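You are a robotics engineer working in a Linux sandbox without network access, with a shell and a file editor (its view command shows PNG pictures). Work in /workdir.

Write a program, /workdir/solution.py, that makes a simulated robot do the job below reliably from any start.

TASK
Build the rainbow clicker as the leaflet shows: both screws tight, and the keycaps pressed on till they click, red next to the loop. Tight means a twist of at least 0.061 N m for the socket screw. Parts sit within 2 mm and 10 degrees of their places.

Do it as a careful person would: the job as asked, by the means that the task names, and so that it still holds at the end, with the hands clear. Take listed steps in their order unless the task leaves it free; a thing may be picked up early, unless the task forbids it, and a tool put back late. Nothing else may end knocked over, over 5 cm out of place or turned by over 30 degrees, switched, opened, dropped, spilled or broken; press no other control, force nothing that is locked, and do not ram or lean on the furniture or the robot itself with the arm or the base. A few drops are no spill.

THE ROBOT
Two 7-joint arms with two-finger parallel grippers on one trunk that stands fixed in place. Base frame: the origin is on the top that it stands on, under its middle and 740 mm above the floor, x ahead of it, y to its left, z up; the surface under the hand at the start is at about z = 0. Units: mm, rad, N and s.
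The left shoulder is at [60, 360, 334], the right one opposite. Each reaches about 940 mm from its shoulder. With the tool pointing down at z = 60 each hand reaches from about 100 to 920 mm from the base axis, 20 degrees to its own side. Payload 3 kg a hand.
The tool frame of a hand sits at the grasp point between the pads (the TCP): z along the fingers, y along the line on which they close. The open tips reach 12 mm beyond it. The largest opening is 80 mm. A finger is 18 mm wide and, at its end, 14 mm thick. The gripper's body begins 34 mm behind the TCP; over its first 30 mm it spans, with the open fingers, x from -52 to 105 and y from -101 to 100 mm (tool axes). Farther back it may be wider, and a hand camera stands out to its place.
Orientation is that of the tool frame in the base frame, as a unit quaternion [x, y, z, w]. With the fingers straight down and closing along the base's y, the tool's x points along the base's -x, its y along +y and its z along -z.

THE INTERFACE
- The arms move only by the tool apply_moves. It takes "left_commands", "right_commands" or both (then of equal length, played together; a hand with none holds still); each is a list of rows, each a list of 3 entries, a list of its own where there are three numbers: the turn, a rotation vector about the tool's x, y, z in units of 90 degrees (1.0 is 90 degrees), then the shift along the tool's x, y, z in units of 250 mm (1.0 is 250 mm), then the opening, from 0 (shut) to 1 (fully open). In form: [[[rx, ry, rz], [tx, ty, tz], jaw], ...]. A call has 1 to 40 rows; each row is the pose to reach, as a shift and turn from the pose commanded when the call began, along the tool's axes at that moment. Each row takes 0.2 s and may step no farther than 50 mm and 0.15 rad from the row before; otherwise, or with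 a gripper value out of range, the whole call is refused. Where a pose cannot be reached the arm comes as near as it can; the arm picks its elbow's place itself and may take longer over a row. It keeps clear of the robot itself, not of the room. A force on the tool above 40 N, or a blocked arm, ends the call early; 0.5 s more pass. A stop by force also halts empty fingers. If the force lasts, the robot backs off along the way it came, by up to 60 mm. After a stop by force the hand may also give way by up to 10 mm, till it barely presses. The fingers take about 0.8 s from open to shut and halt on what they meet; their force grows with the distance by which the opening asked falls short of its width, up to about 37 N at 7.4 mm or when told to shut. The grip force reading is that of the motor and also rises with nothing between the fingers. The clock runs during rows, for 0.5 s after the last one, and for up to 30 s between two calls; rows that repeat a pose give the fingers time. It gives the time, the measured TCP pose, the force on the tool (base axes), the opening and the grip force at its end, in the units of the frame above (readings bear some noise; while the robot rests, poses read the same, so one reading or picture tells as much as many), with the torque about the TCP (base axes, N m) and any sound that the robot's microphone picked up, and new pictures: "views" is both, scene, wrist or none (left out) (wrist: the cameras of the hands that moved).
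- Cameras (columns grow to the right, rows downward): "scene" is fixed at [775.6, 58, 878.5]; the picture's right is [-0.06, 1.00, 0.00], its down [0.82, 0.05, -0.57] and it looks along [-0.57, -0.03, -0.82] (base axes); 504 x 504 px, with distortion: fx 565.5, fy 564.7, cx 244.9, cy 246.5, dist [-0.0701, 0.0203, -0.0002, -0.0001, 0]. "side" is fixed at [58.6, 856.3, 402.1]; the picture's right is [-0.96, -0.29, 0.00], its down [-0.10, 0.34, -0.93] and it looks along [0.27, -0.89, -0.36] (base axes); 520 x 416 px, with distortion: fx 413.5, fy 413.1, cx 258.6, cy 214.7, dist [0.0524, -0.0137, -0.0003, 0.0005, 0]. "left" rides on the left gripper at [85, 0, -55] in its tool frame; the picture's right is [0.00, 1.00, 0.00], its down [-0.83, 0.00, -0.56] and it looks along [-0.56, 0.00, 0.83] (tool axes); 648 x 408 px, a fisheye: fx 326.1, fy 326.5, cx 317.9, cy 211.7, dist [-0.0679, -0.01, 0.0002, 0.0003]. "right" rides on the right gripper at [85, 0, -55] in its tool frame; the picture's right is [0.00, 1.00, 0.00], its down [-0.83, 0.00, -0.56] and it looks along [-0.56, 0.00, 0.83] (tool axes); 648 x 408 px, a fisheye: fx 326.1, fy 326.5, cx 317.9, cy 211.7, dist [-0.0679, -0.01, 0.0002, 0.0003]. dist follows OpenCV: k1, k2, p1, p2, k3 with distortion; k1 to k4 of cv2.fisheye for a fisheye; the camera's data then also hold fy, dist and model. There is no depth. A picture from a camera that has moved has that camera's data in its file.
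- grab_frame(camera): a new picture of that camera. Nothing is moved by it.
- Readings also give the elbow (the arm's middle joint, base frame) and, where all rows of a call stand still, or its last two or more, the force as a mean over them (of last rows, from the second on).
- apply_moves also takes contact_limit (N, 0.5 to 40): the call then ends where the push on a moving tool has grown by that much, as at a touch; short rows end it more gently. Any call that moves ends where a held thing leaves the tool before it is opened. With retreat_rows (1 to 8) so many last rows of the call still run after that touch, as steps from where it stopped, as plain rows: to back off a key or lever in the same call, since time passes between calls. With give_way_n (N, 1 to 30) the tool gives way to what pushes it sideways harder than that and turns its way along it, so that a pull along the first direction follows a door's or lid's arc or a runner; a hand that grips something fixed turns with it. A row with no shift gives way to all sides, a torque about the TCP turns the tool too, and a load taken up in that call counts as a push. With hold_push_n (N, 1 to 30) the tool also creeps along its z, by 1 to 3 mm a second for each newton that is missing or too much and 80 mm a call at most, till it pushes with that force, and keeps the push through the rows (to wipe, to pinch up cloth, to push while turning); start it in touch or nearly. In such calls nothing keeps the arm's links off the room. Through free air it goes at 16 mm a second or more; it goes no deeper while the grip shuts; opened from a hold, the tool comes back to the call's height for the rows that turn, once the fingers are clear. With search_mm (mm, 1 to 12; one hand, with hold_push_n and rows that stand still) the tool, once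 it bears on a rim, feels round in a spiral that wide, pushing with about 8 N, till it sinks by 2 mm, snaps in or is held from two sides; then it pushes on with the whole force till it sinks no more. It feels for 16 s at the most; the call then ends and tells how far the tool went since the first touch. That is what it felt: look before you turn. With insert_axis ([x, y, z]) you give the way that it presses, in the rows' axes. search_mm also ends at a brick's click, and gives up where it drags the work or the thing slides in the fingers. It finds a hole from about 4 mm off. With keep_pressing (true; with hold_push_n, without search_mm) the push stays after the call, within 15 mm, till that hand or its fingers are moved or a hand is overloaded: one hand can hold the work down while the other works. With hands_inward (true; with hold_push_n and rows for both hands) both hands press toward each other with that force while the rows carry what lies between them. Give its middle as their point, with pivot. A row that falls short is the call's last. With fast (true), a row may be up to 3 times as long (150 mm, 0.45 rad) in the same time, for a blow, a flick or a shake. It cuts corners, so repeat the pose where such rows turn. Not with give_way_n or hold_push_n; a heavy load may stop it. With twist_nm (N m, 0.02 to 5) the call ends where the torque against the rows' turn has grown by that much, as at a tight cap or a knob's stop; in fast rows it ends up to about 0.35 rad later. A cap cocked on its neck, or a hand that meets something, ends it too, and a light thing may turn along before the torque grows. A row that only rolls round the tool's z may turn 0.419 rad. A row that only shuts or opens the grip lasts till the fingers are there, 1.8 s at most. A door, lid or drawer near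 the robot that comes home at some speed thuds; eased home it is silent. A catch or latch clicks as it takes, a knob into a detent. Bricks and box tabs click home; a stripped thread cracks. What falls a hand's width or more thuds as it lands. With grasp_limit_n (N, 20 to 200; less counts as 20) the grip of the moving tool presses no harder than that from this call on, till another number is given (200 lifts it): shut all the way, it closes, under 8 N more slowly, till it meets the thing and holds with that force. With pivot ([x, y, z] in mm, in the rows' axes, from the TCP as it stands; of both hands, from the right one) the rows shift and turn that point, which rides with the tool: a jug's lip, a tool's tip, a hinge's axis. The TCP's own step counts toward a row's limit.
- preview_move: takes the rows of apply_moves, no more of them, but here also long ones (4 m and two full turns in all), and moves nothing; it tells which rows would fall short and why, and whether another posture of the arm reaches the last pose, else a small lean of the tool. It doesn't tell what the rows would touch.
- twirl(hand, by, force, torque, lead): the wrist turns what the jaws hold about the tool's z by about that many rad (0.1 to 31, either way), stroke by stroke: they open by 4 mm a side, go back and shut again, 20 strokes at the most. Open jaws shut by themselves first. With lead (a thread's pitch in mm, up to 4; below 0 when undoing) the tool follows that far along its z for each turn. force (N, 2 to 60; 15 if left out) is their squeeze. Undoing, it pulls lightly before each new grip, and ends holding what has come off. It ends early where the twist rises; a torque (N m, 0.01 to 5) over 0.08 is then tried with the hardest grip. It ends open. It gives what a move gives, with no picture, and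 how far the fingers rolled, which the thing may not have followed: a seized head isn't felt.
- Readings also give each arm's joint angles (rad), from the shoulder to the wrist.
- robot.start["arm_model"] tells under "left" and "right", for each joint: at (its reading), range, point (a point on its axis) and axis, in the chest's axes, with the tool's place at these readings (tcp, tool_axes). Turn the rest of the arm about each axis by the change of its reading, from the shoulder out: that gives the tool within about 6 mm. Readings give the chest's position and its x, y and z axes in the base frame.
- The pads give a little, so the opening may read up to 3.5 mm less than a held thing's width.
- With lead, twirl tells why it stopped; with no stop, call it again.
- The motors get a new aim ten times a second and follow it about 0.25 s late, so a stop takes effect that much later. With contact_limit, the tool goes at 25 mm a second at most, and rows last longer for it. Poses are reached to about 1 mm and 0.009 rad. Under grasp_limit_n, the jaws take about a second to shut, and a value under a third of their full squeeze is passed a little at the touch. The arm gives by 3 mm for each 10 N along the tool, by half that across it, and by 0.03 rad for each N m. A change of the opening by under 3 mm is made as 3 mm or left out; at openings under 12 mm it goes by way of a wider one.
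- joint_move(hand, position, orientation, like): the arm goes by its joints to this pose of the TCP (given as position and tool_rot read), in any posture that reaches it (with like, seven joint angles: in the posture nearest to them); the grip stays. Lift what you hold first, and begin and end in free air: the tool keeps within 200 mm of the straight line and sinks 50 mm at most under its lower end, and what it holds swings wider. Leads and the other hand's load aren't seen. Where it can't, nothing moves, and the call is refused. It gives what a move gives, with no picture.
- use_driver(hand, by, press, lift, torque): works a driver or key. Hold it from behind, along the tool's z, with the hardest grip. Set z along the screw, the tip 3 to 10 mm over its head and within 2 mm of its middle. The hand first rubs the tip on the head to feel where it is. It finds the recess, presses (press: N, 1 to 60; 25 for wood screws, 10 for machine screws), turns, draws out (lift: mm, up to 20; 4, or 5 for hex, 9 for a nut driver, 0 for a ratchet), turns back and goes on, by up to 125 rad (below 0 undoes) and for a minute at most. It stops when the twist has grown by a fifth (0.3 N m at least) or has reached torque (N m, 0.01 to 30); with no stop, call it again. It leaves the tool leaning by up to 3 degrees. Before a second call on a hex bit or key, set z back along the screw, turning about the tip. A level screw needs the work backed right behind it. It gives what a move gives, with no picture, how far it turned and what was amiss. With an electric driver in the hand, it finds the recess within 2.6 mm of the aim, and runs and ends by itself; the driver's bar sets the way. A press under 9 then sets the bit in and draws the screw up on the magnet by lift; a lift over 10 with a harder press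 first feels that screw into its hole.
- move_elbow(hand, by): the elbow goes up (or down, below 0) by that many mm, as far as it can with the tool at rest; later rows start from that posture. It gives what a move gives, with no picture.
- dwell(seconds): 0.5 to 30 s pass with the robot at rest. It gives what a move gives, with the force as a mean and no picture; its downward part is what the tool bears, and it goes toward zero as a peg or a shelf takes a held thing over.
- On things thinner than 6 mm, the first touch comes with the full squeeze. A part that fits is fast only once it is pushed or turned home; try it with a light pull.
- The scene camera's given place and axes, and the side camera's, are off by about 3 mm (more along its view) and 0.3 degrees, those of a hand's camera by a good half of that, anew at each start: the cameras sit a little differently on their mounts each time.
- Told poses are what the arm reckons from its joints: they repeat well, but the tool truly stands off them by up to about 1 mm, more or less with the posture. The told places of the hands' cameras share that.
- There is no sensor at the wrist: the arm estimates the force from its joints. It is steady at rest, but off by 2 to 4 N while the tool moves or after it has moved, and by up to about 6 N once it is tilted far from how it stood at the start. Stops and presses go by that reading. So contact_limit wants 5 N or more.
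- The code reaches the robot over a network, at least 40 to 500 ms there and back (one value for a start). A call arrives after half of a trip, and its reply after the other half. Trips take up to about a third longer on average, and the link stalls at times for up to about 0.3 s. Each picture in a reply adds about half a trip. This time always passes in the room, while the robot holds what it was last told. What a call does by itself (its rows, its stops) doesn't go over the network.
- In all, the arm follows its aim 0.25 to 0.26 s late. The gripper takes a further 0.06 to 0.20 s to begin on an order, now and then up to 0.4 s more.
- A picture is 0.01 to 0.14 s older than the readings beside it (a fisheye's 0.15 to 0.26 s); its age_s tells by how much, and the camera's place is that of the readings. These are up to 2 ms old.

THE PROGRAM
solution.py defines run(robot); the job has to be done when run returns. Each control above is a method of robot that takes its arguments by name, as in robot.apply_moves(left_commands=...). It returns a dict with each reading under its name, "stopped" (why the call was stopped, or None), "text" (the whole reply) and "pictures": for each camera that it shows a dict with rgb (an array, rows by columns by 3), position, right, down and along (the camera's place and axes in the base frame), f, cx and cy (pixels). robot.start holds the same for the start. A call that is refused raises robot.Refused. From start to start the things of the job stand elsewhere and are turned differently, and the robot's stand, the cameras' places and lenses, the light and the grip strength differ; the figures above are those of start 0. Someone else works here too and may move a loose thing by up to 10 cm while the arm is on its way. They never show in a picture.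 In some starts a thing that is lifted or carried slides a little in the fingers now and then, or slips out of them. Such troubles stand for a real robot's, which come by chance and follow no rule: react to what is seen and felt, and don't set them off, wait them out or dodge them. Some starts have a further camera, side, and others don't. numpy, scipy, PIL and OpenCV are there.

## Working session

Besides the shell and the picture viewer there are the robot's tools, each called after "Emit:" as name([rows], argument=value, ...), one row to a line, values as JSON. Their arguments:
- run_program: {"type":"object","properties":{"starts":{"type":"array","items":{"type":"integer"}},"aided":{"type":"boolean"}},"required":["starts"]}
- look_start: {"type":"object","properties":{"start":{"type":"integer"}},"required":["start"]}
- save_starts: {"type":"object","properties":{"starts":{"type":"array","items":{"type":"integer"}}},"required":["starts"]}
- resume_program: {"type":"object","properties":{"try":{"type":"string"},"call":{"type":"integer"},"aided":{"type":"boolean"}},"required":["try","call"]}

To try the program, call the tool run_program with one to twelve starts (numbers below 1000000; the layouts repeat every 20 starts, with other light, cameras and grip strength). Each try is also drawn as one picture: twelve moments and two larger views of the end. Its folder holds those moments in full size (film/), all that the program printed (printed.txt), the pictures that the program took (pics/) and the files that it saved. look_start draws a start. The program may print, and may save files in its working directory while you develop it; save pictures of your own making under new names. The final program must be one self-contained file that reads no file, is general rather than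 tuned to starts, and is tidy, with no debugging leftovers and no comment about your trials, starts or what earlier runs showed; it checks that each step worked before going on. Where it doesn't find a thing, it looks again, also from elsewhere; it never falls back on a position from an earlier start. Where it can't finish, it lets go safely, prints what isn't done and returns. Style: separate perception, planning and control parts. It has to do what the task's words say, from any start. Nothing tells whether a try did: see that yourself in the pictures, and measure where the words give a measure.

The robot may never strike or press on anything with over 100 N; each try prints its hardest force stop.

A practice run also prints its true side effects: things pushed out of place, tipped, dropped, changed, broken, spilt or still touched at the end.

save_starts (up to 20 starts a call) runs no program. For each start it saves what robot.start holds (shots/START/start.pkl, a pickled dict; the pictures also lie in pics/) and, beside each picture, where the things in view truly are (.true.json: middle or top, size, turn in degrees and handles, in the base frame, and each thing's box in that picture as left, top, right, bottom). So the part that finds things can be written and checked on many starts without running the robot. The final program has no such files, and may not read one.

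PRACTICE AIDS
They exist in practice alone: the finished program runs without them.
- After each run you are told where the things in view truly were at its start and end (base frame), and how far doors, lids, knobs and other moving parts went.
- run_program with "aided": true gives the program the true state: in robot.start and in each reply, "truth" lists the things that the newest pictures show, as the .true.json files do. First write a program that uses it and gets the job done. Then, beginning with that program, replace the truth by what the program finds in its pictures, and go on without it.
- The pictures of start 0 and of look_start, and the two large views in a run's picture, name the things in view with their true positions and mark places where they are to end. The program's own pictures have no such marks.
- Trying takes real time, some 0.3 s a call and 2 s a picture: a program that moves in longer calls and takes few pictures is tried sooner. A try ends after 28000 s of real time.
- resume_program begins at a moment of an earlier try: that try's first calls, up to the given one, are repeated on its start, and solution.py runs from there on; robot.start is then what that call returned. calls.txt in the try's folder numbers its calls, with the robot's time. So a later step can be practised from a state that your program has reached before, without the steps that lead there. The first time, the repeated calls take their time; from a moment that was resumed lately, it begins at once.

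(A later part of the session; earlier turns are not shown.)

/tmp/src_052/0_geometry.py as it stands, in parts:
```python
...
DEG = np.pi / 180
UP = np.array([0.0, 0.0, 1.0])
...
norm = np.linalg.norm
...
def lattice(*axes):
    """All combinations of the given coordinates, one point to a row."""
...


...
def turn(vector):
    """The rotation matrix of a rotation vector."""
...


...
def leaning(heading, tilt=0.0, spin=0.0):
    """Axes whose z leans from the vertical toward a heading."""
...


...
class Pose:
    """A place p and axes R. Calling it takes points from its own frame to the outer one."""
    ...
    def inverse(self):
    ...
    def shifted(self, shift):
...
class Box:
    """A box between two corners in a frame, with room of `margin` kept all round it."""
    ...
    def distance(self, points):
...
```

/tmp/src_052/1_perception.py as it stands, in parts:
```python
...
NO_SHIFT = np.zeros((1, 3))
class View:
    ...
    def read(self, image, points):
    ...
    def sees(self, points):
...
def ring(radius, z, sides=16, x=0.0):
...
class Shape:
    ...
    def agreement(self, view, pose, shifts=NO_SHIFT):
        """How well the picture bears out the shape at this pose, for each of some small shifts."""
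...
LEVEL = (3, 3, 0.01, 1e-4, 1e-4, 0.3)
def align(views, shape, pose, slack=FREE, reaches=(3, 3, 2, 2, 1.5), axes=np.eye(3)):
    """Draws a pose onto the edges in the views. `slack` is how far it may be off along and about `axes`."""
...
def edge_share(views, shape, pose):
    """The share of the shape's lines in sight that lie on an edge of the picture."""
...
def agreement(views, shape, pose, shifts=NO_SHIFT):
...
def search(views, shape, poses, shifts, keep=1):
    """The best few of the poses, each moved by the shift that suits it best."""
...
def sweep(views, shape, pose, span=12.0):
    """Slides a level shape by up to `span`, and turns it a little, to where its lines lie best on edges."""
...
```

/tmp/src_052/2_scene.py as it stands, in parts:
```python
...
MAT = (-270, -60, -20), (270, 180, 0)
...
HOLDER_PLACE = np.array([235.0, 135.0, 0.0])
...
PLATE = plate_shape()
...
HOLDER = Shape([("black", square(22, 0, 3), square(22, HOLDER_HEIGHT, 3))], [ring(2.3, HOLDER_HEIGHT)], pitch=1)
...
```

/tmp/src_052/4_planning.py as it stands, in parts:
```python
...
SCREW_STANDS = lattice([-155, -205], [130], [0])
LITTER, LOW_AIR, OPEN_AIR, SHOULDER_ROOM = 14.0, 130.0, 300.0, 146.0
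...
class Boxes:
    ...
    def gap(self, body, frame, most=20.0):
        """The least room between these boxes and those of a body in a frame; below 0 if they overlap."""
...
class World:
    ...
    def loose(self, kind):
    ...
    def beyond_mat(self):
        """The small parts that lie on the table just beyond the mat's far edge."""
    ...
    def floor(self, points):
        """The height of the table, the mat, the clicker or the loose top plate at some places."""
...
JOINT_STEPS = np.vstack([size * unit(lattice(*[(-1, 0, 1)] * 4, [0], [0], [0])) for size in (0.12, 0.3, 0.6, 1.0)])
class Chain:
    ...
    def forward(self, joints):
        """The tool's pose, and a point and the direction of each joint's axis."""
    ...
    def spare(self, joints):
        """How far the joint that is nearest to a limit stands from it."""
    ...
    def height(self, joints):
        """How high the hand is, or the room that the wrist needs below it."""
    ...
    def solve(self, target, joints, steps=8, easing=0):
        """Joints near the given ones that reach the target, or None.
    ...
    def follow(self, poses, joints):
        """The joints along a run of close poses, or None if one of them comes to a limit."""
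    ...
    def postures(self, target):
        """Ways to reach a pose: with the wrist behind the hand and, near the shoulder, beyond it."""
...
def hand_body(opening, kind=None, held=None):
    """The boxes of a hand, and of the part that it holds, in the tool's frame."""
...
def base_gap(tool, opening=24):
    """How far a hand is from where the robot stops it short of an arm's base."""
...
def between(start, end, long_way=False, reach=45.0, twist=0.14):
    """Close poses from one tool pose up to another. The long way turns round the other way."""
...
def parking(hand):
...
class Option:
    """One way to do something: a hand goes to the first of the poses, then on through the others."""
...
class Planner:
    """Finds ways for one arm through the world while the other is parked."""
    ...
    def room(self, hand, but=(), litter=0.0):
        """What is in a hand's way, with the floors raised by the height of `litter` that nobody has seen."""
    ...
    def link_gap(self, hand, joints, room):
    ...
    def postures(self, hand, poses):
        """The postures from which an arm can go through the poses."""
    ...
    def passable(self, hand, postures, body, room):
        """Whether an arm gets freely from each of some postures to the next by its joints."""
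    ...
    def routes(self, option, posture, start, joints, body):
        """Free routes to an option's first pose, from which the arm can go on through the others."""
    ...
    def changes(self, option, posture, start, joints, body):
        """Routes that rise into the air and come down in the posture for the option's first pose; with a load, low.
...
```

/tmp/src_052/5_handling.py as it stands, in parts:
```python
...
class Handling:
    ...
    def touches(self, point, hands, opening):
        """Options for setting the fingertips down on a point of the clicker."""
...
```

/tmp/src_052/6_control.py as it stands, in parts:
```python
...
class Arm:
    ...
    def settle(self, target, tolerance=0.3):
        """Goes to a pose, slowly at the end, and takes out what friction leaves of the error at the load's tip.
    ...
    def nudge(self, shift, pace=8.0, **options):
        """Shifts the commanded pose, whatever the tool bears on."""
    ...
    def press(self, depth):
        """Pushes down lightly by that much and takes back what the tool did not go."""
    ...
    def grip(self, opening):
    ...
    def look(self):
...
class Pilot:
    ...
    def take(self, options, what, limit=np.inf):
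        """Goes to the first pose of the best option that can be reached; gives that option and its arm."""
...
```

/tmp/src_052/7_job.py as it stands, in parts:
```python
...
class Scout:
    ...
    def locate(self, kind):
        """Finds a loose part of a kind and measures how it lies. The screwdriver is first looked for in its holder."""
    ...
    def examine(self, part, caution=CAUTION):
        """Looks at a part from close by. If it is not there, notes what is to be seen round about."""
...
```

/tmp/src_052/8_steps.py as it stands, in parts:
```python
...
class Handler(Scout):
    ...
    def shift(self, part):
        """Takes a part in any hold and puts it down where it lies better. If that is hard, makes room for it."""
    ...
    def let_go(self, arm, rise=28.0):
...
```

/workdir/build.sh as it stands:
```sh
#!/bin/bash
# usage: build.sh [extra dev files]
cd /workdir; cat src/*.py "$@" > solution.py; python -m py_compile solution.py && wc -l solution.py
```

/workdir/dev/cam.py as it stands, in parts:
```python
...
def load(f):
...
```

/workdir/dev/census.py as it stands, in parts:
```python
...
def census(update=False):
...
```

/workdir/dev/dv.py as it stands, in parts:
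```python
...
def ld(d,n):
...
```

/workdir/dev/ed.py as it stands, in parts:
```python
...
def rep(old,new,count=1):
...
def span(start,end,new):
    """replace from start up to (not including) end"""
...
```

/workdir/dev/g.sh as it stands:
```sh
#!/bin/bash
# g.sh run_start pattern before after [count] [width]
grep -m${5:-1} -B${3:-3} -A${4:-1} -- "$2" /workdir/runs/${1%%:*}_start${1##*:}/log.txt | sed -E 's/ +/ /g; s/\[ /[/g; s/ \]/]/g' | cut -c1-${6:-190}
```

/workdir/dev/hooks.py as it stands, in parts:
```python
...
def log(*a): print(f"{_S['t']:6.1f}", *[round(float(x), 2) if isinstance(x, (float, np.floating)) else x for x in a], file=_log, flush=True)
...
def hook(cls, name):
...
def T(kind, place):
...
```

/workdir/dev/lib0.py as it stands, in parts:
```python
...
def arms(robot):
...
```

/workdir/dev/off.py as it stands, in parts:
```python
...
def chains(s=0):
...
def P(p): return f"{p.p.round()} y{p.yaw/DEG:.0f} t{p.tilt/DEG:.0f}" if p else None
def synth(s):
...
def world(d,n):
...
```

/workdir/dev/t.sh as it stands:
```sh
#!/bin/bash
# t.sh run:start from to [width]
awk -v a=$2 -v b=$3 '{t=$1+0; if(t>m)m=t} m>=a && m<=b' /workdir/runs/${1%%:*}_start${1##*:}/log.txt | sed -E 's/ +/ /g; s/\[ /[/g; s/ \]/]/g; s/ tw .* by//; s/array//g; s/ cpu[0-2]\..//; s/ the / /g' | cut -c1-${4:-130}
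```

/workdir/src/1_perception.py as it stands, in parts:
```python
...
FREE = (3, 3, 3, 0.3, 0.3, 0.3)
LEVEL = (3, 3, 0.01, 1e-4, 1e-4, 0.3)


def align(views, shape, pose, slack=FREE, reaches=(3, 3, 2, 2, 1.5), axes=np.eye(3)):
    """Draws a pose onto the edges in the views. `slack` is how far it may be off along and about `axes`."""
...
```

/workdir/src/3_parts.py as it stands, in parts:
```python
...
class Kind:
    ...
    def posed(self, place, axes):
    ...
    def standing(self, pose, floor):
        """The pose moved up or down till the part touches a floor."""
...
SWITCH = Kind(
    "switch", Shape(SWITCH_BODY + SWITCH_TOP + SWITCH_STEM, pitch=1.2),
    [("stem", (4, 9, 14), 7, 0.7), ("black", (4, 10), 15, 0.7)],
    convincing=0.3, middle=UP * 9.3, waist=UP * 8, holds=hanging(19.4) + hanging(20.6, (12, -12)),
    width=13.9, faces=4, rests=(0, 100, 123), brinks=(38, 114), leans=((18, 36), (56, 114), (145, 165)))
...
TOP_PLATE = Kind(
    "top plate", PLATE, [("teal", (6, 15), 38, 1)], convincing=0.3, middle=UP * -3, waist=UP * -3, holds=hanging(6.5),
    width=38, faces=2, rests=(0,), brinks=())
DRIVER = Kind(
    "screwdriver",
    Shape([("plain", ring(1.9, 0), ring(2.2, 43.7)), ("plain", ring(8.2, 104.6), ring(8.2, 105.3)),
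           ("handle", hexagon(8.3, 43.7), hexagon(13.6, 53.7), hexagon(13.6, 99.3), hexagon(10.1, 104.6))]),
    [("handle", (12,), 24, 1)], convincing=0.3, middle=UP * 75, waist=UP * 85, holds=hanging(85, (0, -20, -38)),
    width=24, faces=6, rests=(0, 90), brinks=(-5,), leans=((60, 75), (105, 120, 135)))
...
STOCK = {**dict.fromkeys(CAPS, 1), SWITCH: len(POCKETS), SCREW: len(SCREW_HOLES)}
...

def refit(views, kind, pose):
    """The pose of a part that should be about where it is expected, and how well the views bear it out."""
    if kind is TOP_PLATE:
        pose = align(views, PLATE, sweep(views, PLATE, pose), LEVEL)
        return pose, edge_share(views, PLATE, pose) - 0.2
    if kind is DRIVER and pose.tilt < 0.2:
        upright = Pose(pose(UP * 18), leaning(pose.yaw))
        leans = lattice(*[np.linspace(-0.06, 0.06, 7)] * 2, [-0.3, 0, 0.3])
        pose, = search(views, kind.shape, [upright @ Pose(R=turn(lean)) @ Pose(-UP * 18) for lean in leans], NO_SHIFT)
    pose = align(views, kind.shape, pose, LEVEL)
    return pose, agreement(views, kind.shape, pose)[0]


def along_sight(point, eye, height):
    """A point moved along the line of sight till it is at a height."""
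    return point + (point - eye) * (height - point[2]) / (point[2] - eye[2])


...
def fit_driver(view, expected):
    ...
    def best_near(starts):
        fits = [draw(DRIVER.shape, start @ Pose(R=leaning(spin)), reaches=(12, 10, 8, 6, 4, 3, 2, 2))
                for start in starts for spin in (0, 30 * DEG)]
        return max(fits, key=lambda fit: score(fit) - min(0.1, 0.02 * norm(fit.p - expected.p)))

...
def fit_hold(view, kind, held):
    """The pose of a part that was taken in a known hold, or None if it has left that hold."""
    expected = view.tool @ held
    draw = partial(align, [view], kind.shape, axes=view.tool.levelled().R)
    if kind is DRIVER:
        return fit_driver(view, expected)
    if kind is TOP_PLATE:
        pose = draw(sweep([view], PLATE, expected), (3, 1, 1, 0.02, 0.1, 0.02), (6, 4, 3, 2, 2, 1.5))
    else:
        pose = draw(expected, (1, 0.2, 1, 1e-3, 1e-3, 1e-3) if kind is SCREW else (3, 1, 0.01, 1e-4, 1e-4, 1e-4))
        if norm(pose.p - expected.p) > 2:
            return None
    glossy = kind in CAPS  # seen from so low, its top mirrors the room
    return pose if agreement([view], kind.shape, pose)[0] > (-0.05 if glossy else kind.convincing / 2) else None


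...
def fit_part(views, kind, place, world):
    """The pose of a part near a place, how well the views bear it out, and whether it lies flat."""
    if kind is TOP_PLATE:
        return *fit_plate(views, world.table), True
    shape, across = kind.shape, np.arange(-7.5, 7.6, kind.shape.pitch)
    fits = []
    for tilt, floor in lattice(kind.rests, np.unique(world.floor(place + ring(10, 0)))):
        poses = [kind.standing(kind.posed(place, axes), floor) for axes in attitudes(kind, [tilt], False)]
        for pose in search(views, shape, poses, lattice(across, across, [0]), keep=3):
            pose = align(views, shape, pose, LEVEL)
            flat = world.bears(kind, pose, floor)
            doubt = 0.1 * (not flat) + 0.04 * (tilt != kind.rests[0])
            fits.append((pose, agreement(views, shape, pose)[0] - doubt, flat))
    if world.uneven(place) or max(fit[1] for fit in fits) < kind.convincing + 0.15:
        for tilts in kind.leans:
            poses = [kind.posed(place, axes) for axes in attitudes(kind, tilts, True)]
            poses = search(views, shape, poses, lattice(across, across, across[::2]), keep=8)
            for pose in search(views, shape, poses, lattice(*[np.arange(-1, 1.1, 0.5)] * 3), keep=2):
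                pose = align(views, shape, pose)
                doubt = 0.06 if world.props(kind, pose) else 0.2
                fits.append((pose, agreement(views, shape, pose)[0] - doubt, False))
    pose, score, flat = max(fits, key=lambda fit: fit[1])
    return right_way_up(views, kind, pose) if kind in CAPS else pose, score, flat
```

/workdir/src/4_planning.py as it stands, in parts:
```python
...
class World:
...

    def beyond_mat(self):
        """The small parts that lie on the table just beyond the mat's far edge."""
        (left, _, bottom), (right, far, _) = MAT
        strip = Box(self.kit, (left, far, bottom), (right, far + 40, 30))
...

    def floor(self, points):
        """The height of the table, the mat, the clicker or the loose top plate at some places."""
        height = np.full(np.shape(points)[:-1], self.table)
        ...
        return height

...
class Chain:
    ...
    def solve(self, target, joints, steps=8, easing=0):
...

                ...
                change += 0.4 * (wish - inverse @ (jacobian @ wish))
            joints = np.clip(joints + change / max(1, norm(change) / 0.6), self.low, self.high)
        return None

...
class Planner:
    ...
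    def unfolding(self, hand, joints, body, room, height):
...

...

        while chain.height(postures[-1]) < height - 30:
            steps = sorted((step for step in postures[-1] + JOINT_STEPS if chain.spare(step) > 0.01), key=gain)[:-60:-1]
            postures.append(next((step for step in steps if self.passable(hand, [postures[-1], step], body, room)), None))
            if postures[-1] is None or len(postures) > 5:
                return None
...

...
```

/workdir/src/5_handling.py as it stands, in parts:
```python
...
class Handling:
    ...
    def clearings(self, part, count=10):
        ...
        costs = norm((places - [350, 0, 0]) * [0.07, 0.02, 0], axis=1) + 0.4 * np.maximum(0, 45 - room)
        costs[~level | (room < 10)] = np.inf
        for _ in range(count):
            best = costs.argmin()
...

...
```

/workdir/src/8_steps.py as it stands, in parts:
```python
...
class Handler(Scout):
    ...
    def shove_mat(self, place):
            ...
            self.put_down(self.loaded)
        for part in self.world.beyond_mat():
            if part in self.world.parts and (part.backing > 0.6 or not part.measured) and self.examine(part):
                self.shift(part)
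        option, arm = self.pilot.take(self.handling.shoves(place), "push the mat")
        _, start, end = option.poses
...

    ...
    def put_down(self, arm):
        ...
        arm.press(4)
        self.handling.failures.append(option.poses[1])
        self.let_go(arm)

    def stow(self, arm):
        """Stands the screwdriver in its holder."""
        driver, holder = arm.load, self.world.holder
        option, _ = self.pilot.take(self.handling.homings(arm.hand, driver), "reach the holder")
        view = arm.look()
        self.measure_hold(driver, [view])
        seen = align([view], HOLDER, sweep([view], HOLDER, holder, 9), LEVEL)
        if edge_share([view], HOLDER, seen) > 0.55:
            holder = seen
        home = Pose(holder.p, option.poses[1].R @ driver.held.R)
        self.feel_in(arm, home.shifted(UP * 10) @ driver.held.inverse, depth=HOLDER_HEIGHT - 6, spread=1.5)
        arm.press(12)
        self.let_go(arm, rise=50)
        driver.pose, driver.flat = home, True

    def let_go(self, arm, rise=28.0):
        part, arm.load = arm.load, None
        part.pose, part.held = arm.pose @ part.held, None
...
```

View /workdir/pics/a.png

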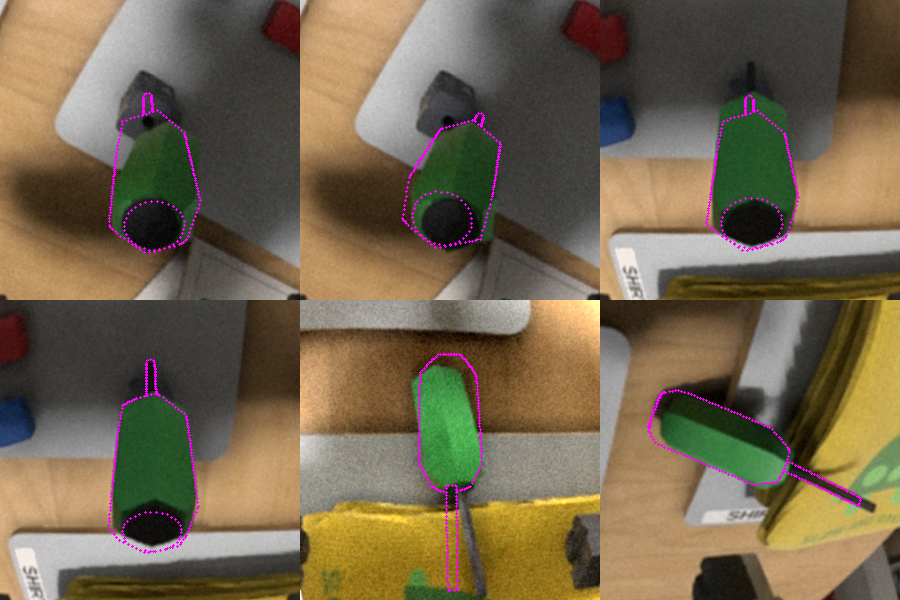

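```bash
cd /workdir && cat > /tmp/e.py <<'E'
import sys; sys.path.insert(0,'dev')
from ed import *
rep('''LEVEL = (3, 3, 0.01, 1e-4, 1e-4, 0.3)
''','''LEVEL = (3, 3, 0.01, 1e-4, 1e-4, 0.3)
# From how many pixels off, round by round, edges draw a large shape whose pose is known only roughly.
FROM_AFAR = (12, 10, 8, 6, 4, 3, 2, 2)
''')
rep("reaches=(12, 10, 8, 6, 4, 3, 2, 2))\n                for start in starts for spin","reaches=FROM_AFAR)\n                for start in starts for spin")
span('def refit(views, kind, pose):','def along_sight','''def fit_standing_driver(views, pose):
    """The pose of the screwdriver in its holder or leaning on the outside of it, and how well the views bear it out."""
    shape, upright = DRIVER.shape, Pose(pose(UP * 18), leaning(pose.yaw))
    leans = lattice(*[np.linspace(-0.06, 0.06, 7)] * 2, [-0.3, 0, 0.3])
    inside, = search(views, shape, [upright @ Pose(R=turn(lean)) @ Pose(-UP * 18) for lean in leans], NO_SHIFT)
    inside = align(views, shape, inside, LEVEL)
    outside = [align(views, shape, inside @ Pose(UP * 100, turn(lean)) @ Pose(-UP * 100), (20, 20, 1, 0.3, 0.3, 0.3),
                     FROM_AFAR) for lean in ring(0.18, 0, 6)]
    poses = [inside] + [pose for pose in outside if pose.tilt > 0.14]
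    return max([(pose, agreement(views, shape, pose)[0]) for pose in poses], key=lambda fit: fit[1])


def refit(views, kind, pose):
    """The pose of a part that should be about where it is expected, and how well the views bear it out."""
    if kind is TOP_PLATE:
        pose = align(views, PLATE, sweep(views, PLATE, pose), LEVEL)
        return pose, edge_share(views, PLATE, pose) - 0.2
    if kind is DRIVER and pose.tilt < 0.2:
        return fit_standing_driver(views, pose)
    pose = align(views, kind.shape, pose, LEVEL)
    return pose, agreement(views, kind.shape, pose)[0]


''')
rep('''                pose = align(views, shape, pose)
''','''                if kind is DRIVER:
                    pose = align(views, shape, pose, (20, 20, 20, 0.3, 0.3, 0.3), 2 * FROM_AFAR)
                pose = align(views, shape, pose)
''')
E
python /tmp/e.py; cat > /tmp/a.py <<'E'
exec(open('dev/off.py').read())
d='runs/052_start153';w=world(d,200)
for ks in ((187,188),(191,192),(196,197)):
    vs=[ld(d,k) for k in ks]
    r=fit_part(vs,DRIVER,np.array([417,-511,12.]),w); print(P(r[0]),r[1:],r[0](UP*52.6))
out=[];t0=time.time()
for d in sorted(glob.glob('runs/05[02]_start*')):
    if d.endswith('116'): continue
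    L=open(d+'/log.txt').read().split('\n')
    ts=[float(l.split()[0]) for l in L if 'take see the screwdriver' in l and not (d.endswith('153') and float(l.split()[0])>2500)]
    V=[]
    for f in sorted(glob.glob(d+'/v*.pkl'))[60:]:
        x=pickle.load(open(f,'rb'))
        if any(0<x['t']-t<1.6 for t in ts): V.append(ld(d,int(f[-7:-4])))
    i=0
    while i+1<len(V):
        vs=V[i:i+2]; h=Pose(*vs[0].d['kit'])@Pose(HOLDER_PLACE)
        if not all(v.sees(h(UP*75)) and norm(v.camera.p-h(UP*75))<200 for v in vs) or vs[1].n!=vs[0].n+1: i+=1; continue
        i+=2
        t=[t for v in vs for t in v.d['truth'] if t['name']=='hex screwdriver']
        p,s=refit(vs,DRIVER,h)
        out.append(f"{t[0]['tilt'] if t else '-'}:{p.tilt/DEG:.0f}/{s:.2f}")
print(' '.join(out),time.time()-t0)
E
timeout 560 python /tmp/a.py
```

```text
[ 422. -570.   66.] y-92 t127 (np.float64(0.5405672693704868), False) [ 415.5  -528.81   34.22]
[ 425. -563.   72.] y-120 t132 (np.float64(0.6012749694267345), False) [ 416.95 -525.53   36.45]
[ 430. -564.   70.] y-120 t130 (np.float64(0.5527298737283439), False) [ 417.55 -526.22   35.92]
3:4/0.80 3:4/0.70 2:2/0.58 -:14/-0.49 0:0/0.57 0:0/0.73 0:0/0.72 2:2/0.72 3:3/0.73 0:0/0.72 0:0/0.78 0:0/0.69 2:2/0.69 2:3/0.58 0:0/0.73 2:2/0.79 90:13/-0.38 90:10/-0.33 0:1/0.73 90:8/-0.46 0:0/0.70 0:0/0.62 0:0/0.74 0:0/0.74 0:0/0.71 0:1/0.71 107:13/-0.32 107:12/-0.54 107:13/-0.39 107:10/-0.45 107:10/-0.31 107:12/-0.46 107:12/-0.24 -:14/-0.42 2:2/0.73 2:3/0.69 1:2/0.67 1:3/0.72 0:0/0.67 90:13/-0.54 3:3/0.75 3:3/0.76 0:1/0.71 0:0/0.69 0:0/0.72 0:0/0.49 0:0/0.65 2:2/0.59 3:2/0.62 3:2/0.63 0:1/0.59 0:2/0.69 0:0/0.70 1:2/0.68 3:4/0.77 3:3/0.75 3:3/0.79 0:0/0.73 1:2/0.71 0:1/0.73 0:0/0.68 0:1/0.69 2:3/0.71 2:3/0.75 0:0/0.69 2:3/0.64 2:4/0.80 0:0/0.72 0:1/0.70 0:0/0.82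 0:0/0.70 0:1/0.66 0:0/0.55 3:3/0.68 0:0/0.70 3:4/0.69 -:14/-0.48 10:9/0.80 0:0/0.69 1:2/0.74 0:2/0.65 0:0/0.74 3:3/0.75 0:0/0.70 0:1/0.63 3:3/0.74 1:3/0.68 1:2/0.75 0:1/0.76 0:0/0.73 3:3/0.70 3:3/0.73 55.47898817062378
```

```bash
cd /workdir && grep -m1 " kit " runs/052_start112/log.txt | sed 's/  */ /g' | cut -c1-600; dev/g.sh 052:112 "STEP 0 make" 0 34 1 150 | grep -v "take see\|grip\|press\|pick"; cat > /tmp/a.py <<'E'
exec(open('dev/off.py').read())
C=census()
for s in (12,32,52,72,13,33,53,73,18,38,58,78,16,36):
    if s not in C: continue
    w,h=synth(s); L=[t for t in C[s] if 'leaflet' in t['name']]
    print(s,P(w.kit),'foot',w.kit.inverse(w.sheet.pose(-w.sheet.half*[1,1,1])).round()[:2],w.kit.inverse(w.sheet.pose(-w.sheet.half*[1,-1,1])).round()[:2],[(p.kind.name[:3],*w.kit.inverse(p.place)[:2].round().astype(int).tolist()) for p in w.parts if w.kit.inverse(p.place)[1]>175])
E
python /tmp/a.py
```

```text
 141.0 kit [210.02 147.68 3.66] y-88.3 t0.0 top[300. 150.]0.00 red[280. -50.]0.89 ora[ 212. -112.]0.88 yel[280. -6.]0.89 gre[156. -30.]0.87 blu[ 292. -104.]0.87 pur[ 140. -114.]0.84 swi[182. 366.]0.60 swi[316. 16.]0.60 swi[240. 356.]0.56 swi[254. 456.]0.49 swi[150. 412.]0.45 swi[404. 286.]0.44 swi[122. 442.]0.29 swi[ 126. -442.]0.28 scr[348. 242.]0.89 scr[398. 340.]0.69 scr[ 156. -260.]0.52 scr[158. 450.]0.52
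 141.0 STEP 0 make_way real 143
 165.0 fit switch [18, 19] [405.63 285.9 -4.34] y9.1 t0.0 s0.76 True TRUE [-0.6 0.1 0.] y9.0 t0
 172.9 take get at the switch left c111 [405.63 285.9 8.21] y-170.9 t180.0 [-0.2 0.2 0.3 2.8 -0.6 0.1 0.8] cpu0.2
 192.4 take lay the switch down left c7 [435.01 -59.98 8.82] y-120.0 t180.0 [0.6 0.6 0.2 2.1 -0.2 0.5 2.1] cpu2.8
 228.3 change True 14s
 242.2 take push the mat right c-42 [160.44 166.19 9.46] y-88.3 t180.0 [0.8 0.6 0.6 2.2 -0.8 0.5 0.4] cpu1.0
 260.6 elbow [-0.12 0.77 1.2 2.32 -1.1 0.66 -3.01] [0.5 0.32 0.63 2.41 -0.23 0.34 -3.59]
 269.7 fit_case v26 [0.69 21.79 -1.67] ag0.54 es0.88
 329.9 fit switch [35, 36] [435.64 -58.27 -4.34] y60.5 t0.0 s0.58 True TRUE [0.4 0.3 0.] y60.0 t0
 336.8 take get at the switch right c130 [432.17 -57.38 8.21] y165.5 t180.0 [0.3 0.4 0.3 2.4 -0.5 0.3 1.3] cpu0.1
 355.2 take lay the switch down right c8 [448.11 -63.27 8.8] y-120.0 t180.0 [0. 0.5 0.5 2.4 -0.7 0.4 0.1] cpu2.5
 365.9 take push the mat right c-42 [179.18 167.6 9.46] y-89.9 t180.0 [0.6 0.7 0.7 2.2 -0.8 0.6 0.4] cpu0.5
 384.3 elbow [-0.17 0.89 1.25 2.28 -1.18 0.77 -3.01] [0.46 0.35 0.63 2.37 -0.26 0.36 -3.6]
 393.3 fit_case v40 [0.05 17.54 -0.13] ag0.55 es0.88
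 433.6 STEP 1 build_in switch real 388
 455.6 fit switch [49, 50] [447.88 -62.67 -4.34] y60.1 t0.0 s0.57 True TRUE [0.1 -0.3 0.] y150.0 t0
 455.6 SETBACK found no way to take the switch v50
 472.1 change True 16s
 473.5 take get at the switch right c170 [444.44 -62.68 15.38] y0.1 t165.0 [0.6 0.5 0.1 2.3 0.2 0.6 -2.7] cpu1.8
12 [210. 148.   6.] y-88 t0 foot [145. 269.] [-275.  254.] [('swi', -131, 200), ('scr', -183, 200)]Traceback (most recent call last):
  File "/tmp/a.py", line 5, in <module>
    w,h=synth(s); L=[t for t in C[s] if 'leaflet' in t['name']]
        ~~~~~^^^
  File "<string>", line 31, in synth
  File "<string>", line 5, in chains
FileNotFoundError: [Errno 2] No such file or directory: '/workdir/shots/32/start.pkl'
```

```bash
cd /workdir && dev/t.sh 052:112 192 245 150 | grep "see"; dev/t.sh 052:112 270 366 150 | grep "see"; python dev/fv.py 052 2 1.0 112:21 112:22 112:23 112:146
```

```text
 203.6 take see screw left c3 [418. 340. 54.66] y180.0 t180.0 [0.3 0.2 -0.2 2.8 0.2 0.2 -0.1]
 213.5 take see screw left c3 [380.68 350. 54.66] y-30.0 t180.0 [2.3 -0.2 -2.5 2.9 -0.9 0.2 -3.]
 230.6 take see screw left c25 [356.49 358.1 57.97] y60.0 t165.0 [0. 0.1 -0. 2.9 0.7 0.4 -2.7]
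 317.3 take see switch left c3 [445.58 -42.1 60.07] y-120.0 t180.0 [-1.5 -0.7 2.3 2.1 0.9 0.7 1.3]
 328.9 take see switch right c2 [496.96 -75.73 42.7] y120.0 t150.0 [-0.1 0.6 0.5 2.2 0.5 0.5 1.]
```

View /workdir/pics/a.png

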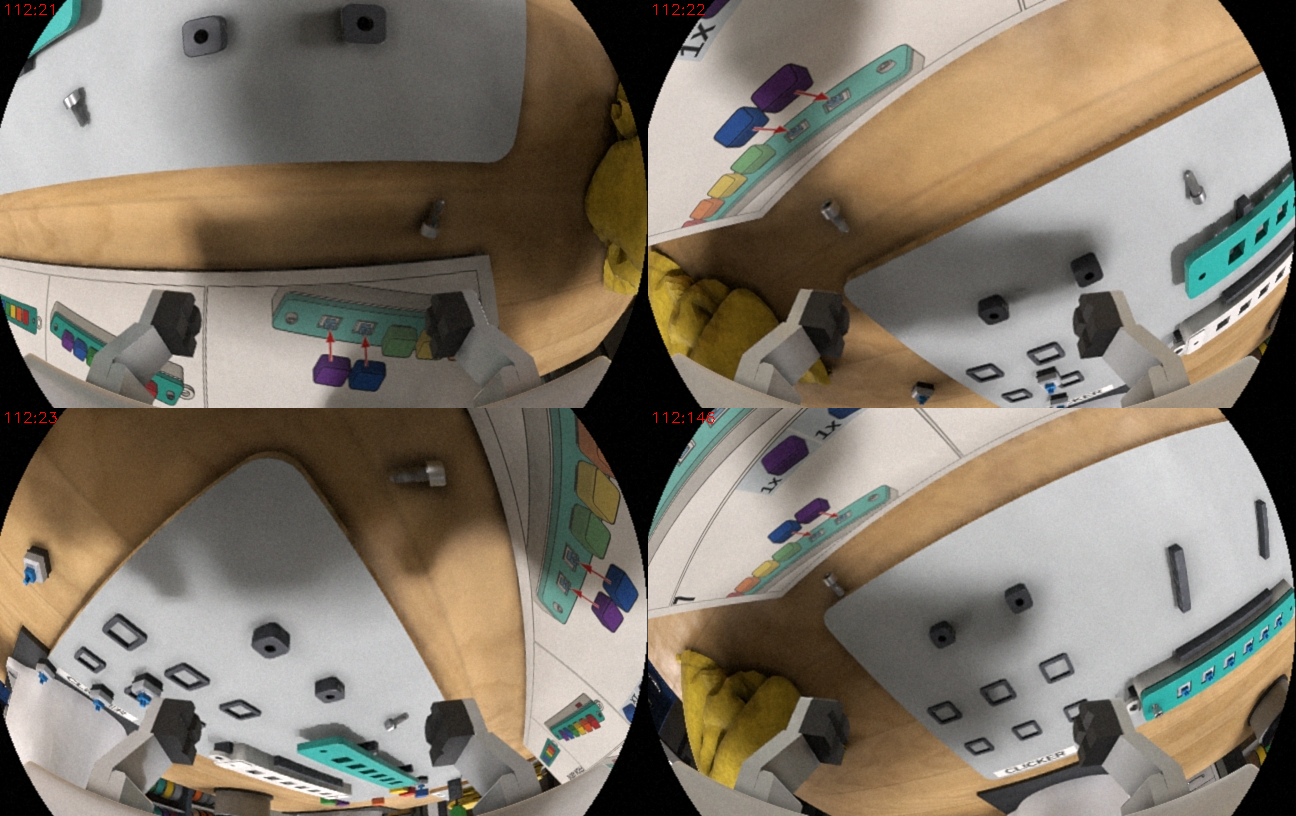

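```bash
cd /workdir && cat > /tmp/e.py <<'E'
import sys; sys.path.insert(0,'dev')
from ed import *
rep('''        for part in self.world.beyond_mat():
            if part in self.world.parts and (part.backing > 0.6 or not part.measured) and self.examine(part):
                self.shift(part)
''','''        for _ in range(7):
            part = next((part for kind in STOCK for part in self.world.loose(kind)
                         if self.world.beyond_mat(part.place, 45) and (part.backing > 0.6 or not part.measured)), None)
            if part and self.examine(part):
                self.shift(part)
''')
span('    def beyond_mat(self):','    def floor(self, points):','''    def beyond_mat(self, points, way):
        """Whether some places lie beyond the mat's far edge by no more than that way."""
        (left, _, bottom), (right, far, _) = MAT
        return Box(self.kit, (left - 10, far, bottom), (right + 10, far + way, 30)).distance(points) < 1

''')
rep('''        costs[~level | (room < 10)] = np.inf
''','''        costs += 25 * self.world.beyond_mat(places, 90)
        costs[~level | (room < 10)] = np.inf
''')
rep('''        self.handling.failures.append(option.poses[1])
        self.let_go(arm)

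''','''        self.handling.failures.append(option.poses[1])
        self.let_go(arm)
        if part.kind in STOCK:
            self.wipe_off(arm, part)

    def wipe_off(self, arm, part):
        """Feels whether a part that was let go clings to a pad, and if so pushes it off on a screw stand."""
        for _ in range(3):
            arm.grip(0.0)
            if arm.width < 2.5:
                return
            options = [option for stand in self.world.kit(SCREW_STANDS + UP * 13)
                       for option in self.handling.touches(stand, [arm.hand], arm.width + 10)]
            option, _ = self.pilot.take(options, f"wipe the {part.kind.name} off")
            arm.settle(option.poses[1], tolerance=1)
            arm.press(11)
            part.pose, part.measured = part.kind.posed(arm.pose.p, np.eye(3)), False
            arm.nudge(UP * 35)

''')
rep('''        if edge_share([view], HOLDER, seen) > 0.55:
''','''        if edge_share([view], HOLDER, seen) > 0.55 and agreement([view], HOLDER, seen)[0] > 0.1:
''')
E
python /tmp/e.py; ls dev; grep -n "RESUME" -r dev/*.py dev/*.sh | grep -v hooks | head -3
```

```text
ba.py
cam.py
census.pkl
census.py
chaos.py
dv.py
ed.py
fits.py
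flips.py
fv.py
g.sh
high.py
hooks.py
kit.py
lib0.py
mont.py
off.py
rs.py
slips.py
sm.py
sp.py
t.sh
t1.py
t2.py
t_census.py
t_edge.py
t_exit.py
t_fit.py
t_lost.py
t_lost0.py
t_plan.py
t_shape.py
t_survey.py
t_sweep.py
t_tip.py
t_tip2.py
t_tip3.py
x_edge.py
x_inspect.py
x_self.py
dev/rs.py:4:open('/tmp/resume.py','w').write(f'RESUME=({raw!r},{sys.argv[3] if len(sys.argv)>3 else None})\n')
```

```bash
cd /workdir && cat dev/rs.py && python dev/rs.py 052_start150 5 6; cat > /tmp/x.py <<'E'
@hook(Job,'steps')
def _(f,s):
    f(s); arm=s.arms['right']; arm.opening=23.; s.pilot.active='right'
    def test():
        part=min(s.world.loose(SWITCH),key=lambda p: norm(p.place-[437,30,5]))
        part.pose=SWITCH.standing(SWITCH.posed(arm.pose.p,np.eye(3)),s.world.kit.p[2]); part.backing=2
        arm.look(); log(T(SWITCH,arm.pose.p))
        s.wipe_off(arm,part)
        arm.look(); log(T(SWITCH,arm.pose.p))
        s.locate(SWITCH)
    return [('t',test)]
E
./build.sh dev/hooks.py /tmp/resume.py /tmp/x.py
```

```text
# usage: rs.py try step [end]  -> builds solution.py for resuming, prints the call number
import sys,pickle,os
d='/workdir/runs/'+sys.argv[1];raw=open(f'{d}/s{sys.argv[2]}.pkl','rb').read();t=pickle.loads(raw)['t']
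open('/tmp/resume.py','w').write(f'RESUME=({raw!r},{sys.argv[3] if len(sys.argv)>3 else None})\n')
os.system('/workdir/build.sh dev/hooks.py /tmp/resume.py '+' '.join(sys.argv[4:]))
L=[l.split() for l in open(d+'/calls.txt') if l[0].isdigit()]
print(t,[l for l in L if abs(float(l[1])-t)<.3])
3006 solution.py
514.3 [['320', '514.3', 's', 'apply_moves']]
3017 solution.py
```

Emit:
resume_program(try="052_start150", call=341, aided=true)

```text
start 150: the program ran to its end; ended at 599 s after 33 calls; force stops 0; side effects: none; picture: runs/053_start150/film.png
truly, at the start (base frame, mm): key switch middle [166.0, 164.0, 12.0], turned 50.0 degrees; key switch middle [169.0, 309.0, 9.0], turned -73.0 degrees; key switch middle [196.0, 362.0, 9.0], turned -121.0 degrees; key switch middle [438.0, 31.0, 9.0], turned 154.0 degrees; key switch middle [433.0, 114.0, 9.0], turned 127.0 degrees; key switch middle [149.0, 259.0, 6.0], turned -135.0 degrees; top plate middle [336.0, 38.0, 20.0], turned -86.0 degrees; keycap middle [324.0, -164.0, 14.0], turned -76.0 degrees; keycap middle [248.0, -230.0, 14.0], turned -76.0 degrees; keycap middle [321.0, -119.0, 14.0], turned -83.0 degrees; keycap middle [222.0, -152.0, 14.0], turned -74.0 degrees; keycap middle [336.0, -238.0, 12.0], turned -160.0 degrees; keycap middle [132.0, -121.0, 6.0], turned -162.0 degrees; socket screw middle [327.0, 257.0, 11.0], turned 167.0 degrees; socket screw middle [423.0, 177.0, 6.0], turned 10.0 degrees; clicker leaflet middle [563.0, 112.0, 132.0], turned -88.0 degrees
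truly, at the end (base frame, mm): key switch middle [242.0, 97.0, 28.0], turned 94.0 degrees; key switch middle [246.0, 45.0, 28.0], turned -176.0 degrees; key switch middle [244.0, 71.0, 28.0], turned -86.0 degrees; key switch middle [320.0, 158.0, 15.0], turned -141.0 degrees; key switch middle [433.0, 114.0, 9.0], turned 127.0 degrees; key switch middle [247.0, 19.0, 28.0], turned -86.0 degrees; top plate middle [336.0, 38.0, 20.0], turned -86.0 degrees; keycap middle [325.0, -164.0, 14.0], turned -76.0 degrees; keycap middle [248.0, -230.0, 14.0], turned -76.0 degrees; keycap middle [322.0, -119.0, 14.0], turned -83.0 degrees; keycap middle [223.0, -153.0, 14.0], turned -74.0 degrees; keycap middle [336.0, -238.0, 12.0], turned -162.0 degrees; keycap middle [132.0, -121.0, 6.0], turned -162.0 degrees; socket screw middle [327.0, 257.0, 11.0], turned 167.0 degrees; socket screw middle [423.0, 177.0, 7.0], turned 10.0 degrees; yellow t-shirt middle [405.0, 480.0, 33.0], its own corners (two of the hem, then the upper outer ends) [[415.0, 416.0, 1.0], [408.0, 463.0, 1.0], [502.0, 521.0, 1.0], [336.0, 422.0, 1.0]], the middle of its top edge [412.0, 560.0, 1.0], 19% lying open
The clicker is built.
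```

```bash
cd /workdir && cut -c1-150 runs/053_start150/log.txt; dev/g.sh 052:154 "SETBACK" 3 1 8 170
```

```text
 549.1 STEP 5 test  real 316
 549.9 TRUE [-3.1  1.  -2.9] y-128.0 t0
 551.1     grip 14.0 [ 0.  -0.1 -1.1] 42.3
 554.1   take wipe the switch off right c0 [365.25 194.66  32.77] y-86.2 t180.0 [ 0.7  0.7  0.4  1.9 -0.4  0.6 -0.3] cpu0.1
 559.2     press 11 went 5.2 to 19.43 [-2.6 -1.1  1.1] 23.8
 561.9     grip 13.3 [-0.5  1.2 -2.1] 42.3
 563.3   take wipe the switch off right c0 [365.25 194.66  32.77] y-86.2 t180.0 [ 0.7  0.7  0.4  1.9 -0.4  0.7 -0.3] cpu0.0
 567.6     press 11 went 10.6 to 13.43 [-0.1  0.1  1.8] 23.4
 570.1     grip 0.0 [-0.7 -0.8  0.1] 29.7
 570.9 TRUE [-45.5 -37.  -41.5] y-141.0 t100
 579.6   take see the switch left c0 [410.12 194.4   59.03] y180.0 t150.0 [-0.2  0.4  0.5  2.4 -0.   0.9  0.4] cpu0.1
 584.7   take see the switch left c25 [383.4  152.89  79.7 ] y30.0 t165.0 [-0.1  0.2  0.6  2.7  0.3  0.5 -2.4] cpu0.3
 588.3   take see the switch left c0 [319.3  119.58  54.6 ] y90.0 t150.0 [ 0.6  0.3  0.2  2.6 -0.6  0.8 -0.2] cpu0.1
 591.3   take see the switch left c25 [337.4  122.89  75.27] y30.0 t165.0 [-0.1  0.2  0.7  2.7  0.4  0.4 -2.3] cpu0.1
 592.1   fit switch [4, 5] [325.67 150.37  16.76] y-52.2 t100.0 s0.69 True TRUE [-0.1  0.4 -0.1] y-141.0 t100
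 592.1 STEP 6 withdraw  real 352
 197.8 take see the switch left c2 [413.55 183. 55.02] y180.0 t165.0 [-0.1 0.3 0.5 2.6 -0.1 0.6 0.5] cpu0.1
 206.8 take see the switch left c3 [370. 155.32 62.07] y-60.0 t180.0 [0.7 0.2 -0.1 2.8 0.1 0.2 -3.7] cpu0.2
 207.6 fit switch [28, 29] [380.67 138.29 -1.93] y-9.4 t0.0 s0.73 True TRUE [-0.7 -0.3 -0.4] y170.0 t0
 207.6 SETBACK found no way to park v29
 207.6 SETBACK the left arm cannot get out of the way v29
 218.1 take see the switch left c2 [414.22 183.29 55.32] y180.0 t165.0 [0.3 0.3 0.1 2.6 0.2 0.6 0.3] cpu0.3
--
 538.7 take see the screw left c3 [366.68 86. 57.07] y-30.0 t180.0 [0.5 0.3 0.2 2.7 -0.3 0.2 -2.7] cpu0.1
 545.2 take see the screw left c10 [404. 31. 57.07] y180.0 t180.0 [0.5 0.4 0.3 2.5 -0.3 0.3 1.] cpu0.1
 546.0 fit screw [64, 65, 66] [378.11 77.36 0.34] y2.1 t80.0 s0.46 True TRUE [-0.4 0.3 -0.8] y-178.0 t80
 546.0 SETBACK found no way to take the screw v66
 548.6 take get at the screw left c115 [392.28 77.89 10.62] y-177.9 t180.0 [0.4 0.4 0.2 2.6 -0.3 0.2 1.] cpu0.0
--
1074.6 fit orange keycap [91, 92, 93] [211.2 -295.14 4.74] y-32.5 t31.3 s0.81 False TRUE [-0.4 0.5 -0.3] y-33.0 t27
1090.1 take see the orange keycap left c49 [218.56 -244.25 54.02] y-150.0 t165.0 [0.7 0.7 0.5 1.9 -0.2 0.5 1.8] cpu1.8
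1091.6 fit orange keycap [91, 92, 93, 94] [211.57 -294.95 5.35] y-33.2 t33.4 s0.78 False TRUE [-0.6 0.5 -0.8] y-33.0 t27
1091.6 SETBACK found no way to take the orange keycap v94
1100.8 take get at the orange keycap left c124 [212.59 -299.42 16.73] y56.8 t168.5 [0.7 1.1 0.8 1.4 -0.7 1.1 -0.5] cpu0.4
--
1241.2 take see the green keycap left c31 [99.03 -138.18 61.07] y-120.0 t180.0 [0.4 0.7 1. 2.3 -1.1 0.7 -3.] cpu0.3
1242.0 fit green keycap [106, 107, 108, 109] [129.22 -175.92 1.23] y108.3 t23.0 s0.60 False TRUE [-0.9 -0.1 0.8] y-163.0 t23
1242.0 elbow [0.43 0.72 0.97 2.3 -1.06 0.68 -3.03] [1.35 0.39 0.12 2.38 -0.12 0.37 -3.66]
1242.0 SETBACK found no way to take the green keycap v109
1242.0 SETBACK found no way to park v109
1242.0 SETBACK the left arm cannot get out of the way v109
1251.8 SETBACK found no way to park v109
1251.8 SETBACK the left arm cannot get out of the way v109
```

```bash
cd /workdir && dev/t.sh 052:154 1242 1320 150 | head -30; cat > /tmp/a.py <<'E'
exec(open('dev/off.py').read())
d='runs/052_start154'
ch=chains(14)
print(ch['left'].low,ch['left'].high)
for n,q in ((29,None),(109,[1.35,0.39,0.12,2.38,-0.12,0.37,-3.66])):
    v=ld(d,n); w=world(d,n); pl=Planner(ch,w); q=v.d['q'] if q is None else np.array(q)
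    print(q,ch['left'].spare(q),P(v.tool),P(ch['left'].forward(q)[0]))
    o=Option(0,'left',[parking('left')]); body=hand_body(80); room=pl.room('left',litter=LITTER)
    print('gap',room.gap(body,v.tool),base_gap(v.tool),pl.link_gap('left',q,room))
    for post in pl.postures('left',o.poses):
        print(len(list(pl.routes(o,post,v.tool,q,body))),len(list(itertools.islice(pl.changes(o,post,v.tool,q,body),2))))
    for rise in (25,60,100):
        ps=between(v.tool,v.tool.shifted(UP*rise)); tr=ch['left'].follow(ps,q); print(rise,tr and tr[-1], ch['left'].solve(ps[0],q))
E
python /tmp/a.py
```

```text
1242.0 fit green keycap [106, 107, 108, 109] [129.22 -175.92 1.23] y108.3 t23.0 s0.60 False TRUE [-0.9 -0.1 0.8] y-163.0 t23
1242.0 elbow [0.43 0.72 0.97 2.3 -1.06 0.68 -3.03] [1.35 0.39 0.12 2.38 -0.12 0.37 -3.66]
1242.0 SETBACK found no way to take green keycap v109
1242.0 SETBACK found no way to park v109
1242.0 SETBACK left arm cannot get out of way v109
1251.8 SETBACK found no way to park v109
1251.8 SETBACK left arm cannot get out of way v109
1258.2 SETBACK found no way to park v109
1258.2 SETBACK left arm cannot get out of way v109
1270.6 take see green keycap left c2 [160.43 -131.91 55.16] y180.0 t165.0 [1.6 0.4 -0.2 2.3 0.7 0.6 0.8]
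1277.1 take see green keycap left c3 [116.87 -159.59 62.21] y-60.0 t180.0 [1.2 0.4 0.2 2.3 -0.2 0.4 -2.6]
1277.9 fit green keycap [110, 111] [128.68 -176.84 2.92] y-161.7 t22.1 s0.70 False TRUE [-0.3 0.2 -0.9] y-163.0 t23
1281.0 take see green keycap left c25 [121.79 -131.91 65.52] y-0.0 t165.0 [1.1 0.4 0.3 2.4 0.3 0.5 -2.]
1281.8 fit green keycap [110, 111, 112] [129.33 -176.36 1.95] y107.3 t24.4 s0.61 False TRUE [-0.7 0.1 0.1] y-163.0 t23
1286.0 take see green keycap left c31 [97.9 -137.09 62.21] y-120.0 t180.0 [1. 0.4 0.4 2.4 -0.4 0.4 -3.5]
1286.8 fit green keycap [110, 111, 112, 113] [129.3 -176.34 1.97] y107.6 t23.9 s0.62 False TRUE [-0.8 0.1 0.1] y-163.0 t23
1286.8 SETBACK found no way to take green keycap v113
1304.0 change True 17s
1306.1 take get at green keycap left c118 [122.57 -178.48 12.55] y-162.4 t165.0 [1.3 0.5 0.2 2.2 0.5 0.4 1.3]
1306.9 pick v114 d [-0.53 0.28 -0.] [-0. 0.2 -0.5] ag0.87 es0.73 TRUE [-1.4 0.2 0.1] y-163.0 t23
1314.3 grip 21.4 [0.2 -1. 0.1] 41.1
[-2.86 -1.73 -2.86  0.1  -2.86 -0.58 -3.65] [2.86 1.73 2.86 3.04 2.86 3.12 2.08]
[ 0.67  0.17 -0.07  2.8   0.07  0.18 -3.66] -0.014259999999999717 [370. 155.  62.] y-60 t180 [370. 156.  62.] y-60 t180
gap 20.0 211.5092556662853 85.83709575092973
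0 0
25 [ 0.69  0.07 -0.1   2.81  0.03  0.26 -3.63] [ 0.69  0.07 -0.1   2.81  0.03  0.26 -3.63]
60 [ 0.7  -0.06 -0.12  2.82 -0.01  0.38 -3.6 ] [ 0.7   0.05 -0.11  2.81  0.03  0.27 -3.63]
100 [ 0.7  -0.2  -0.12  2.81 -0.04  0.52 -3.58] [ 0.7   0.04 -0.11  2.82  0.02  0.28 -3.62]
[ 1.35  0.39  0.12  2.38 -0.12  0.37 -3.66] -0.012259999999999938 [  99. -138.   61.] y-120 t180 [ 102. -140.   62.] y-120 t180
gap 20.0 18.940250826943483 29.071542654248702
0 0
25 None None
60 None None
100 None None
```

```bash
cd /workdir && cat > /tmp/e.py <<'E'
import sys; sys.path.insert(0,'dev')
from ed import *
rep("norm(change) / 0.6), self.low, self.high)","norm(change) / 0.6), self.low - 0.04, self.high + 0.04)")
span('''        while chain.height(postures[-1]) < height - 30:''','''            if postures[-1] is None or''','''        least = min(0.01, chain.spare(joints))
        while chain.height(last := postures[-1]) < height - 30:
            steps = sorted((step for step in last + JOINT_STEPS if chain.spare(step) >= least), key=gain)[:-60:-1]
            postures.append(next((step for step in steps if self.passable(hand, [last, step], body, room)), None))
''')
E
python /tmp/e.py; python /tmp/a.py | grep -v "^25\|^60\|^100"; dev/g.sh 052:155 "fell short\|was stopped" 4 2 3 200
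```

```text
[-2.86 -1.73 -2.86  0.1  -2.86 -0.58 -3.65] [2.86 1.73 2.86 3.04 2.86 3.12 2.08]
[ 0.67  0.17 -0.07  2.8   0.07  0.18 -3.66] -0.014259999999999717 [370. 155.  62.] y-60 t180 [370. 156.  62.] y-60 t180
gap 20.0 211.5092556662853 85.83709575092973
4 2
[ 1.35  0.39  0.12  2.38 -0.12  0.37 -3.66] -0.012259999999999938 [  99. -138.   61.] y-120 t180 [ 102. -140.   62.] y-120 t180
gap 20.0 18.940250826943483 29.071542654248702
0 2
 218.5 change True 14s
 225.5 take take the switch right c0 [222.44 154.64 22.75] y148.4 t180.0 [-1. -0.8 2.3 2.2 1. 0.7 1.2] cpu0.3
 227.2 pick v25 d [0.05 0.75 0.] [-0. -0. -0.2] ag0.72 es0.91 TRUE [0. 1. 0.3] y-122.0 t0
 237.1 grip 12.8 [-1.1 0.2 1.7] 42.0
 252.7 SETBACK the right arm fell short v25
 258.4 take bring the switch to its place right c-8 [261.81 40.14 33.8] y-90.6 t179.7 [-1.1 -0.5 2.3 2.5 0.8 0.4 -1.1] cpu0.2
 259.4 fit_hold v26 d [-0.53 -0.46 0.] [0. -0. -0.] ag0.56 es0.78 TRUE [-0.1 -1. 0.1] y0.0 t0
--
 300.4 take take the switch left c2 [320.27 223.61 22.76] y-50.0 t180.0 [-0.4 0.2 0.6 2.9 -1.1 0.1 -2.8] cpu1.2
 301.5 pick v30 d [-0.34 -0.37 0.] [-0. 0. -0.4] ag0.86 es0.86 TRUE [-0.8 0.4 0.3] y130.0 t0
 310.9 grip 12.8 [0.4 0.8 -0.9] 42.1
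 314.4 STOP left the arm was blocked (arm near the robot's body) None [-0.3 1. -1.2] 12.8
 314.4 SETBACK the left arm was stopped: stopped in row 2 (left hand): the arm was blocked (arm near the robot's body); the commanded pose is now the measured one v30
 315.5 grip 12.8 [-0.3 1. -1.2] 41.9
 336.4 fit_case v33 [0.68 1.27 0.04] ag0.75 es0.85
--
1648.3 take take the blue keycap right c7 [405.93 0.02 18.35] y30.7 t180.0 [0.2 0.5 0.6 2.3 -0.7 0.4 -2.4] cpu0.0
1649.4 pick v124 d [-1.06 0.1 -0.] [-0. -0. -1.5] ag0.94 es0.90 TRUE [1. 0.4 0.1] y120.0 t0
1654.5 grip 21.1 [-0.2 1.3 0.3] 41.5
1658.6 STOP right the held thing left the tool None [0.8 0.5 -0.4] 0.0
1658.6 SETBACK the right arm was stopped: stopped in row 7 (right hand): the held thing left the tool; the commanded pose is now the measured one v124
1659.8 grip 0.0 [0.3 1.1 -0.7] 31.3
1669.0 take see the blue keycap right c0 [371.57 -21.77 47.54] y180.0 t150.0 [0.4 0.5 0.3 2.2 0.3 0.9 0.5] cpu0.2
```

```bash
cd /workdir && ./build.sh dev/hooks.py && rm -rf /tmp/src_054 && cp -r src /tmp/src_054 && df -h /workdir | tail -1 && du -sh runs
```

```text
3006 solution.py
/dev/vda        252G   24G   58G  29% /
22G	runs
```

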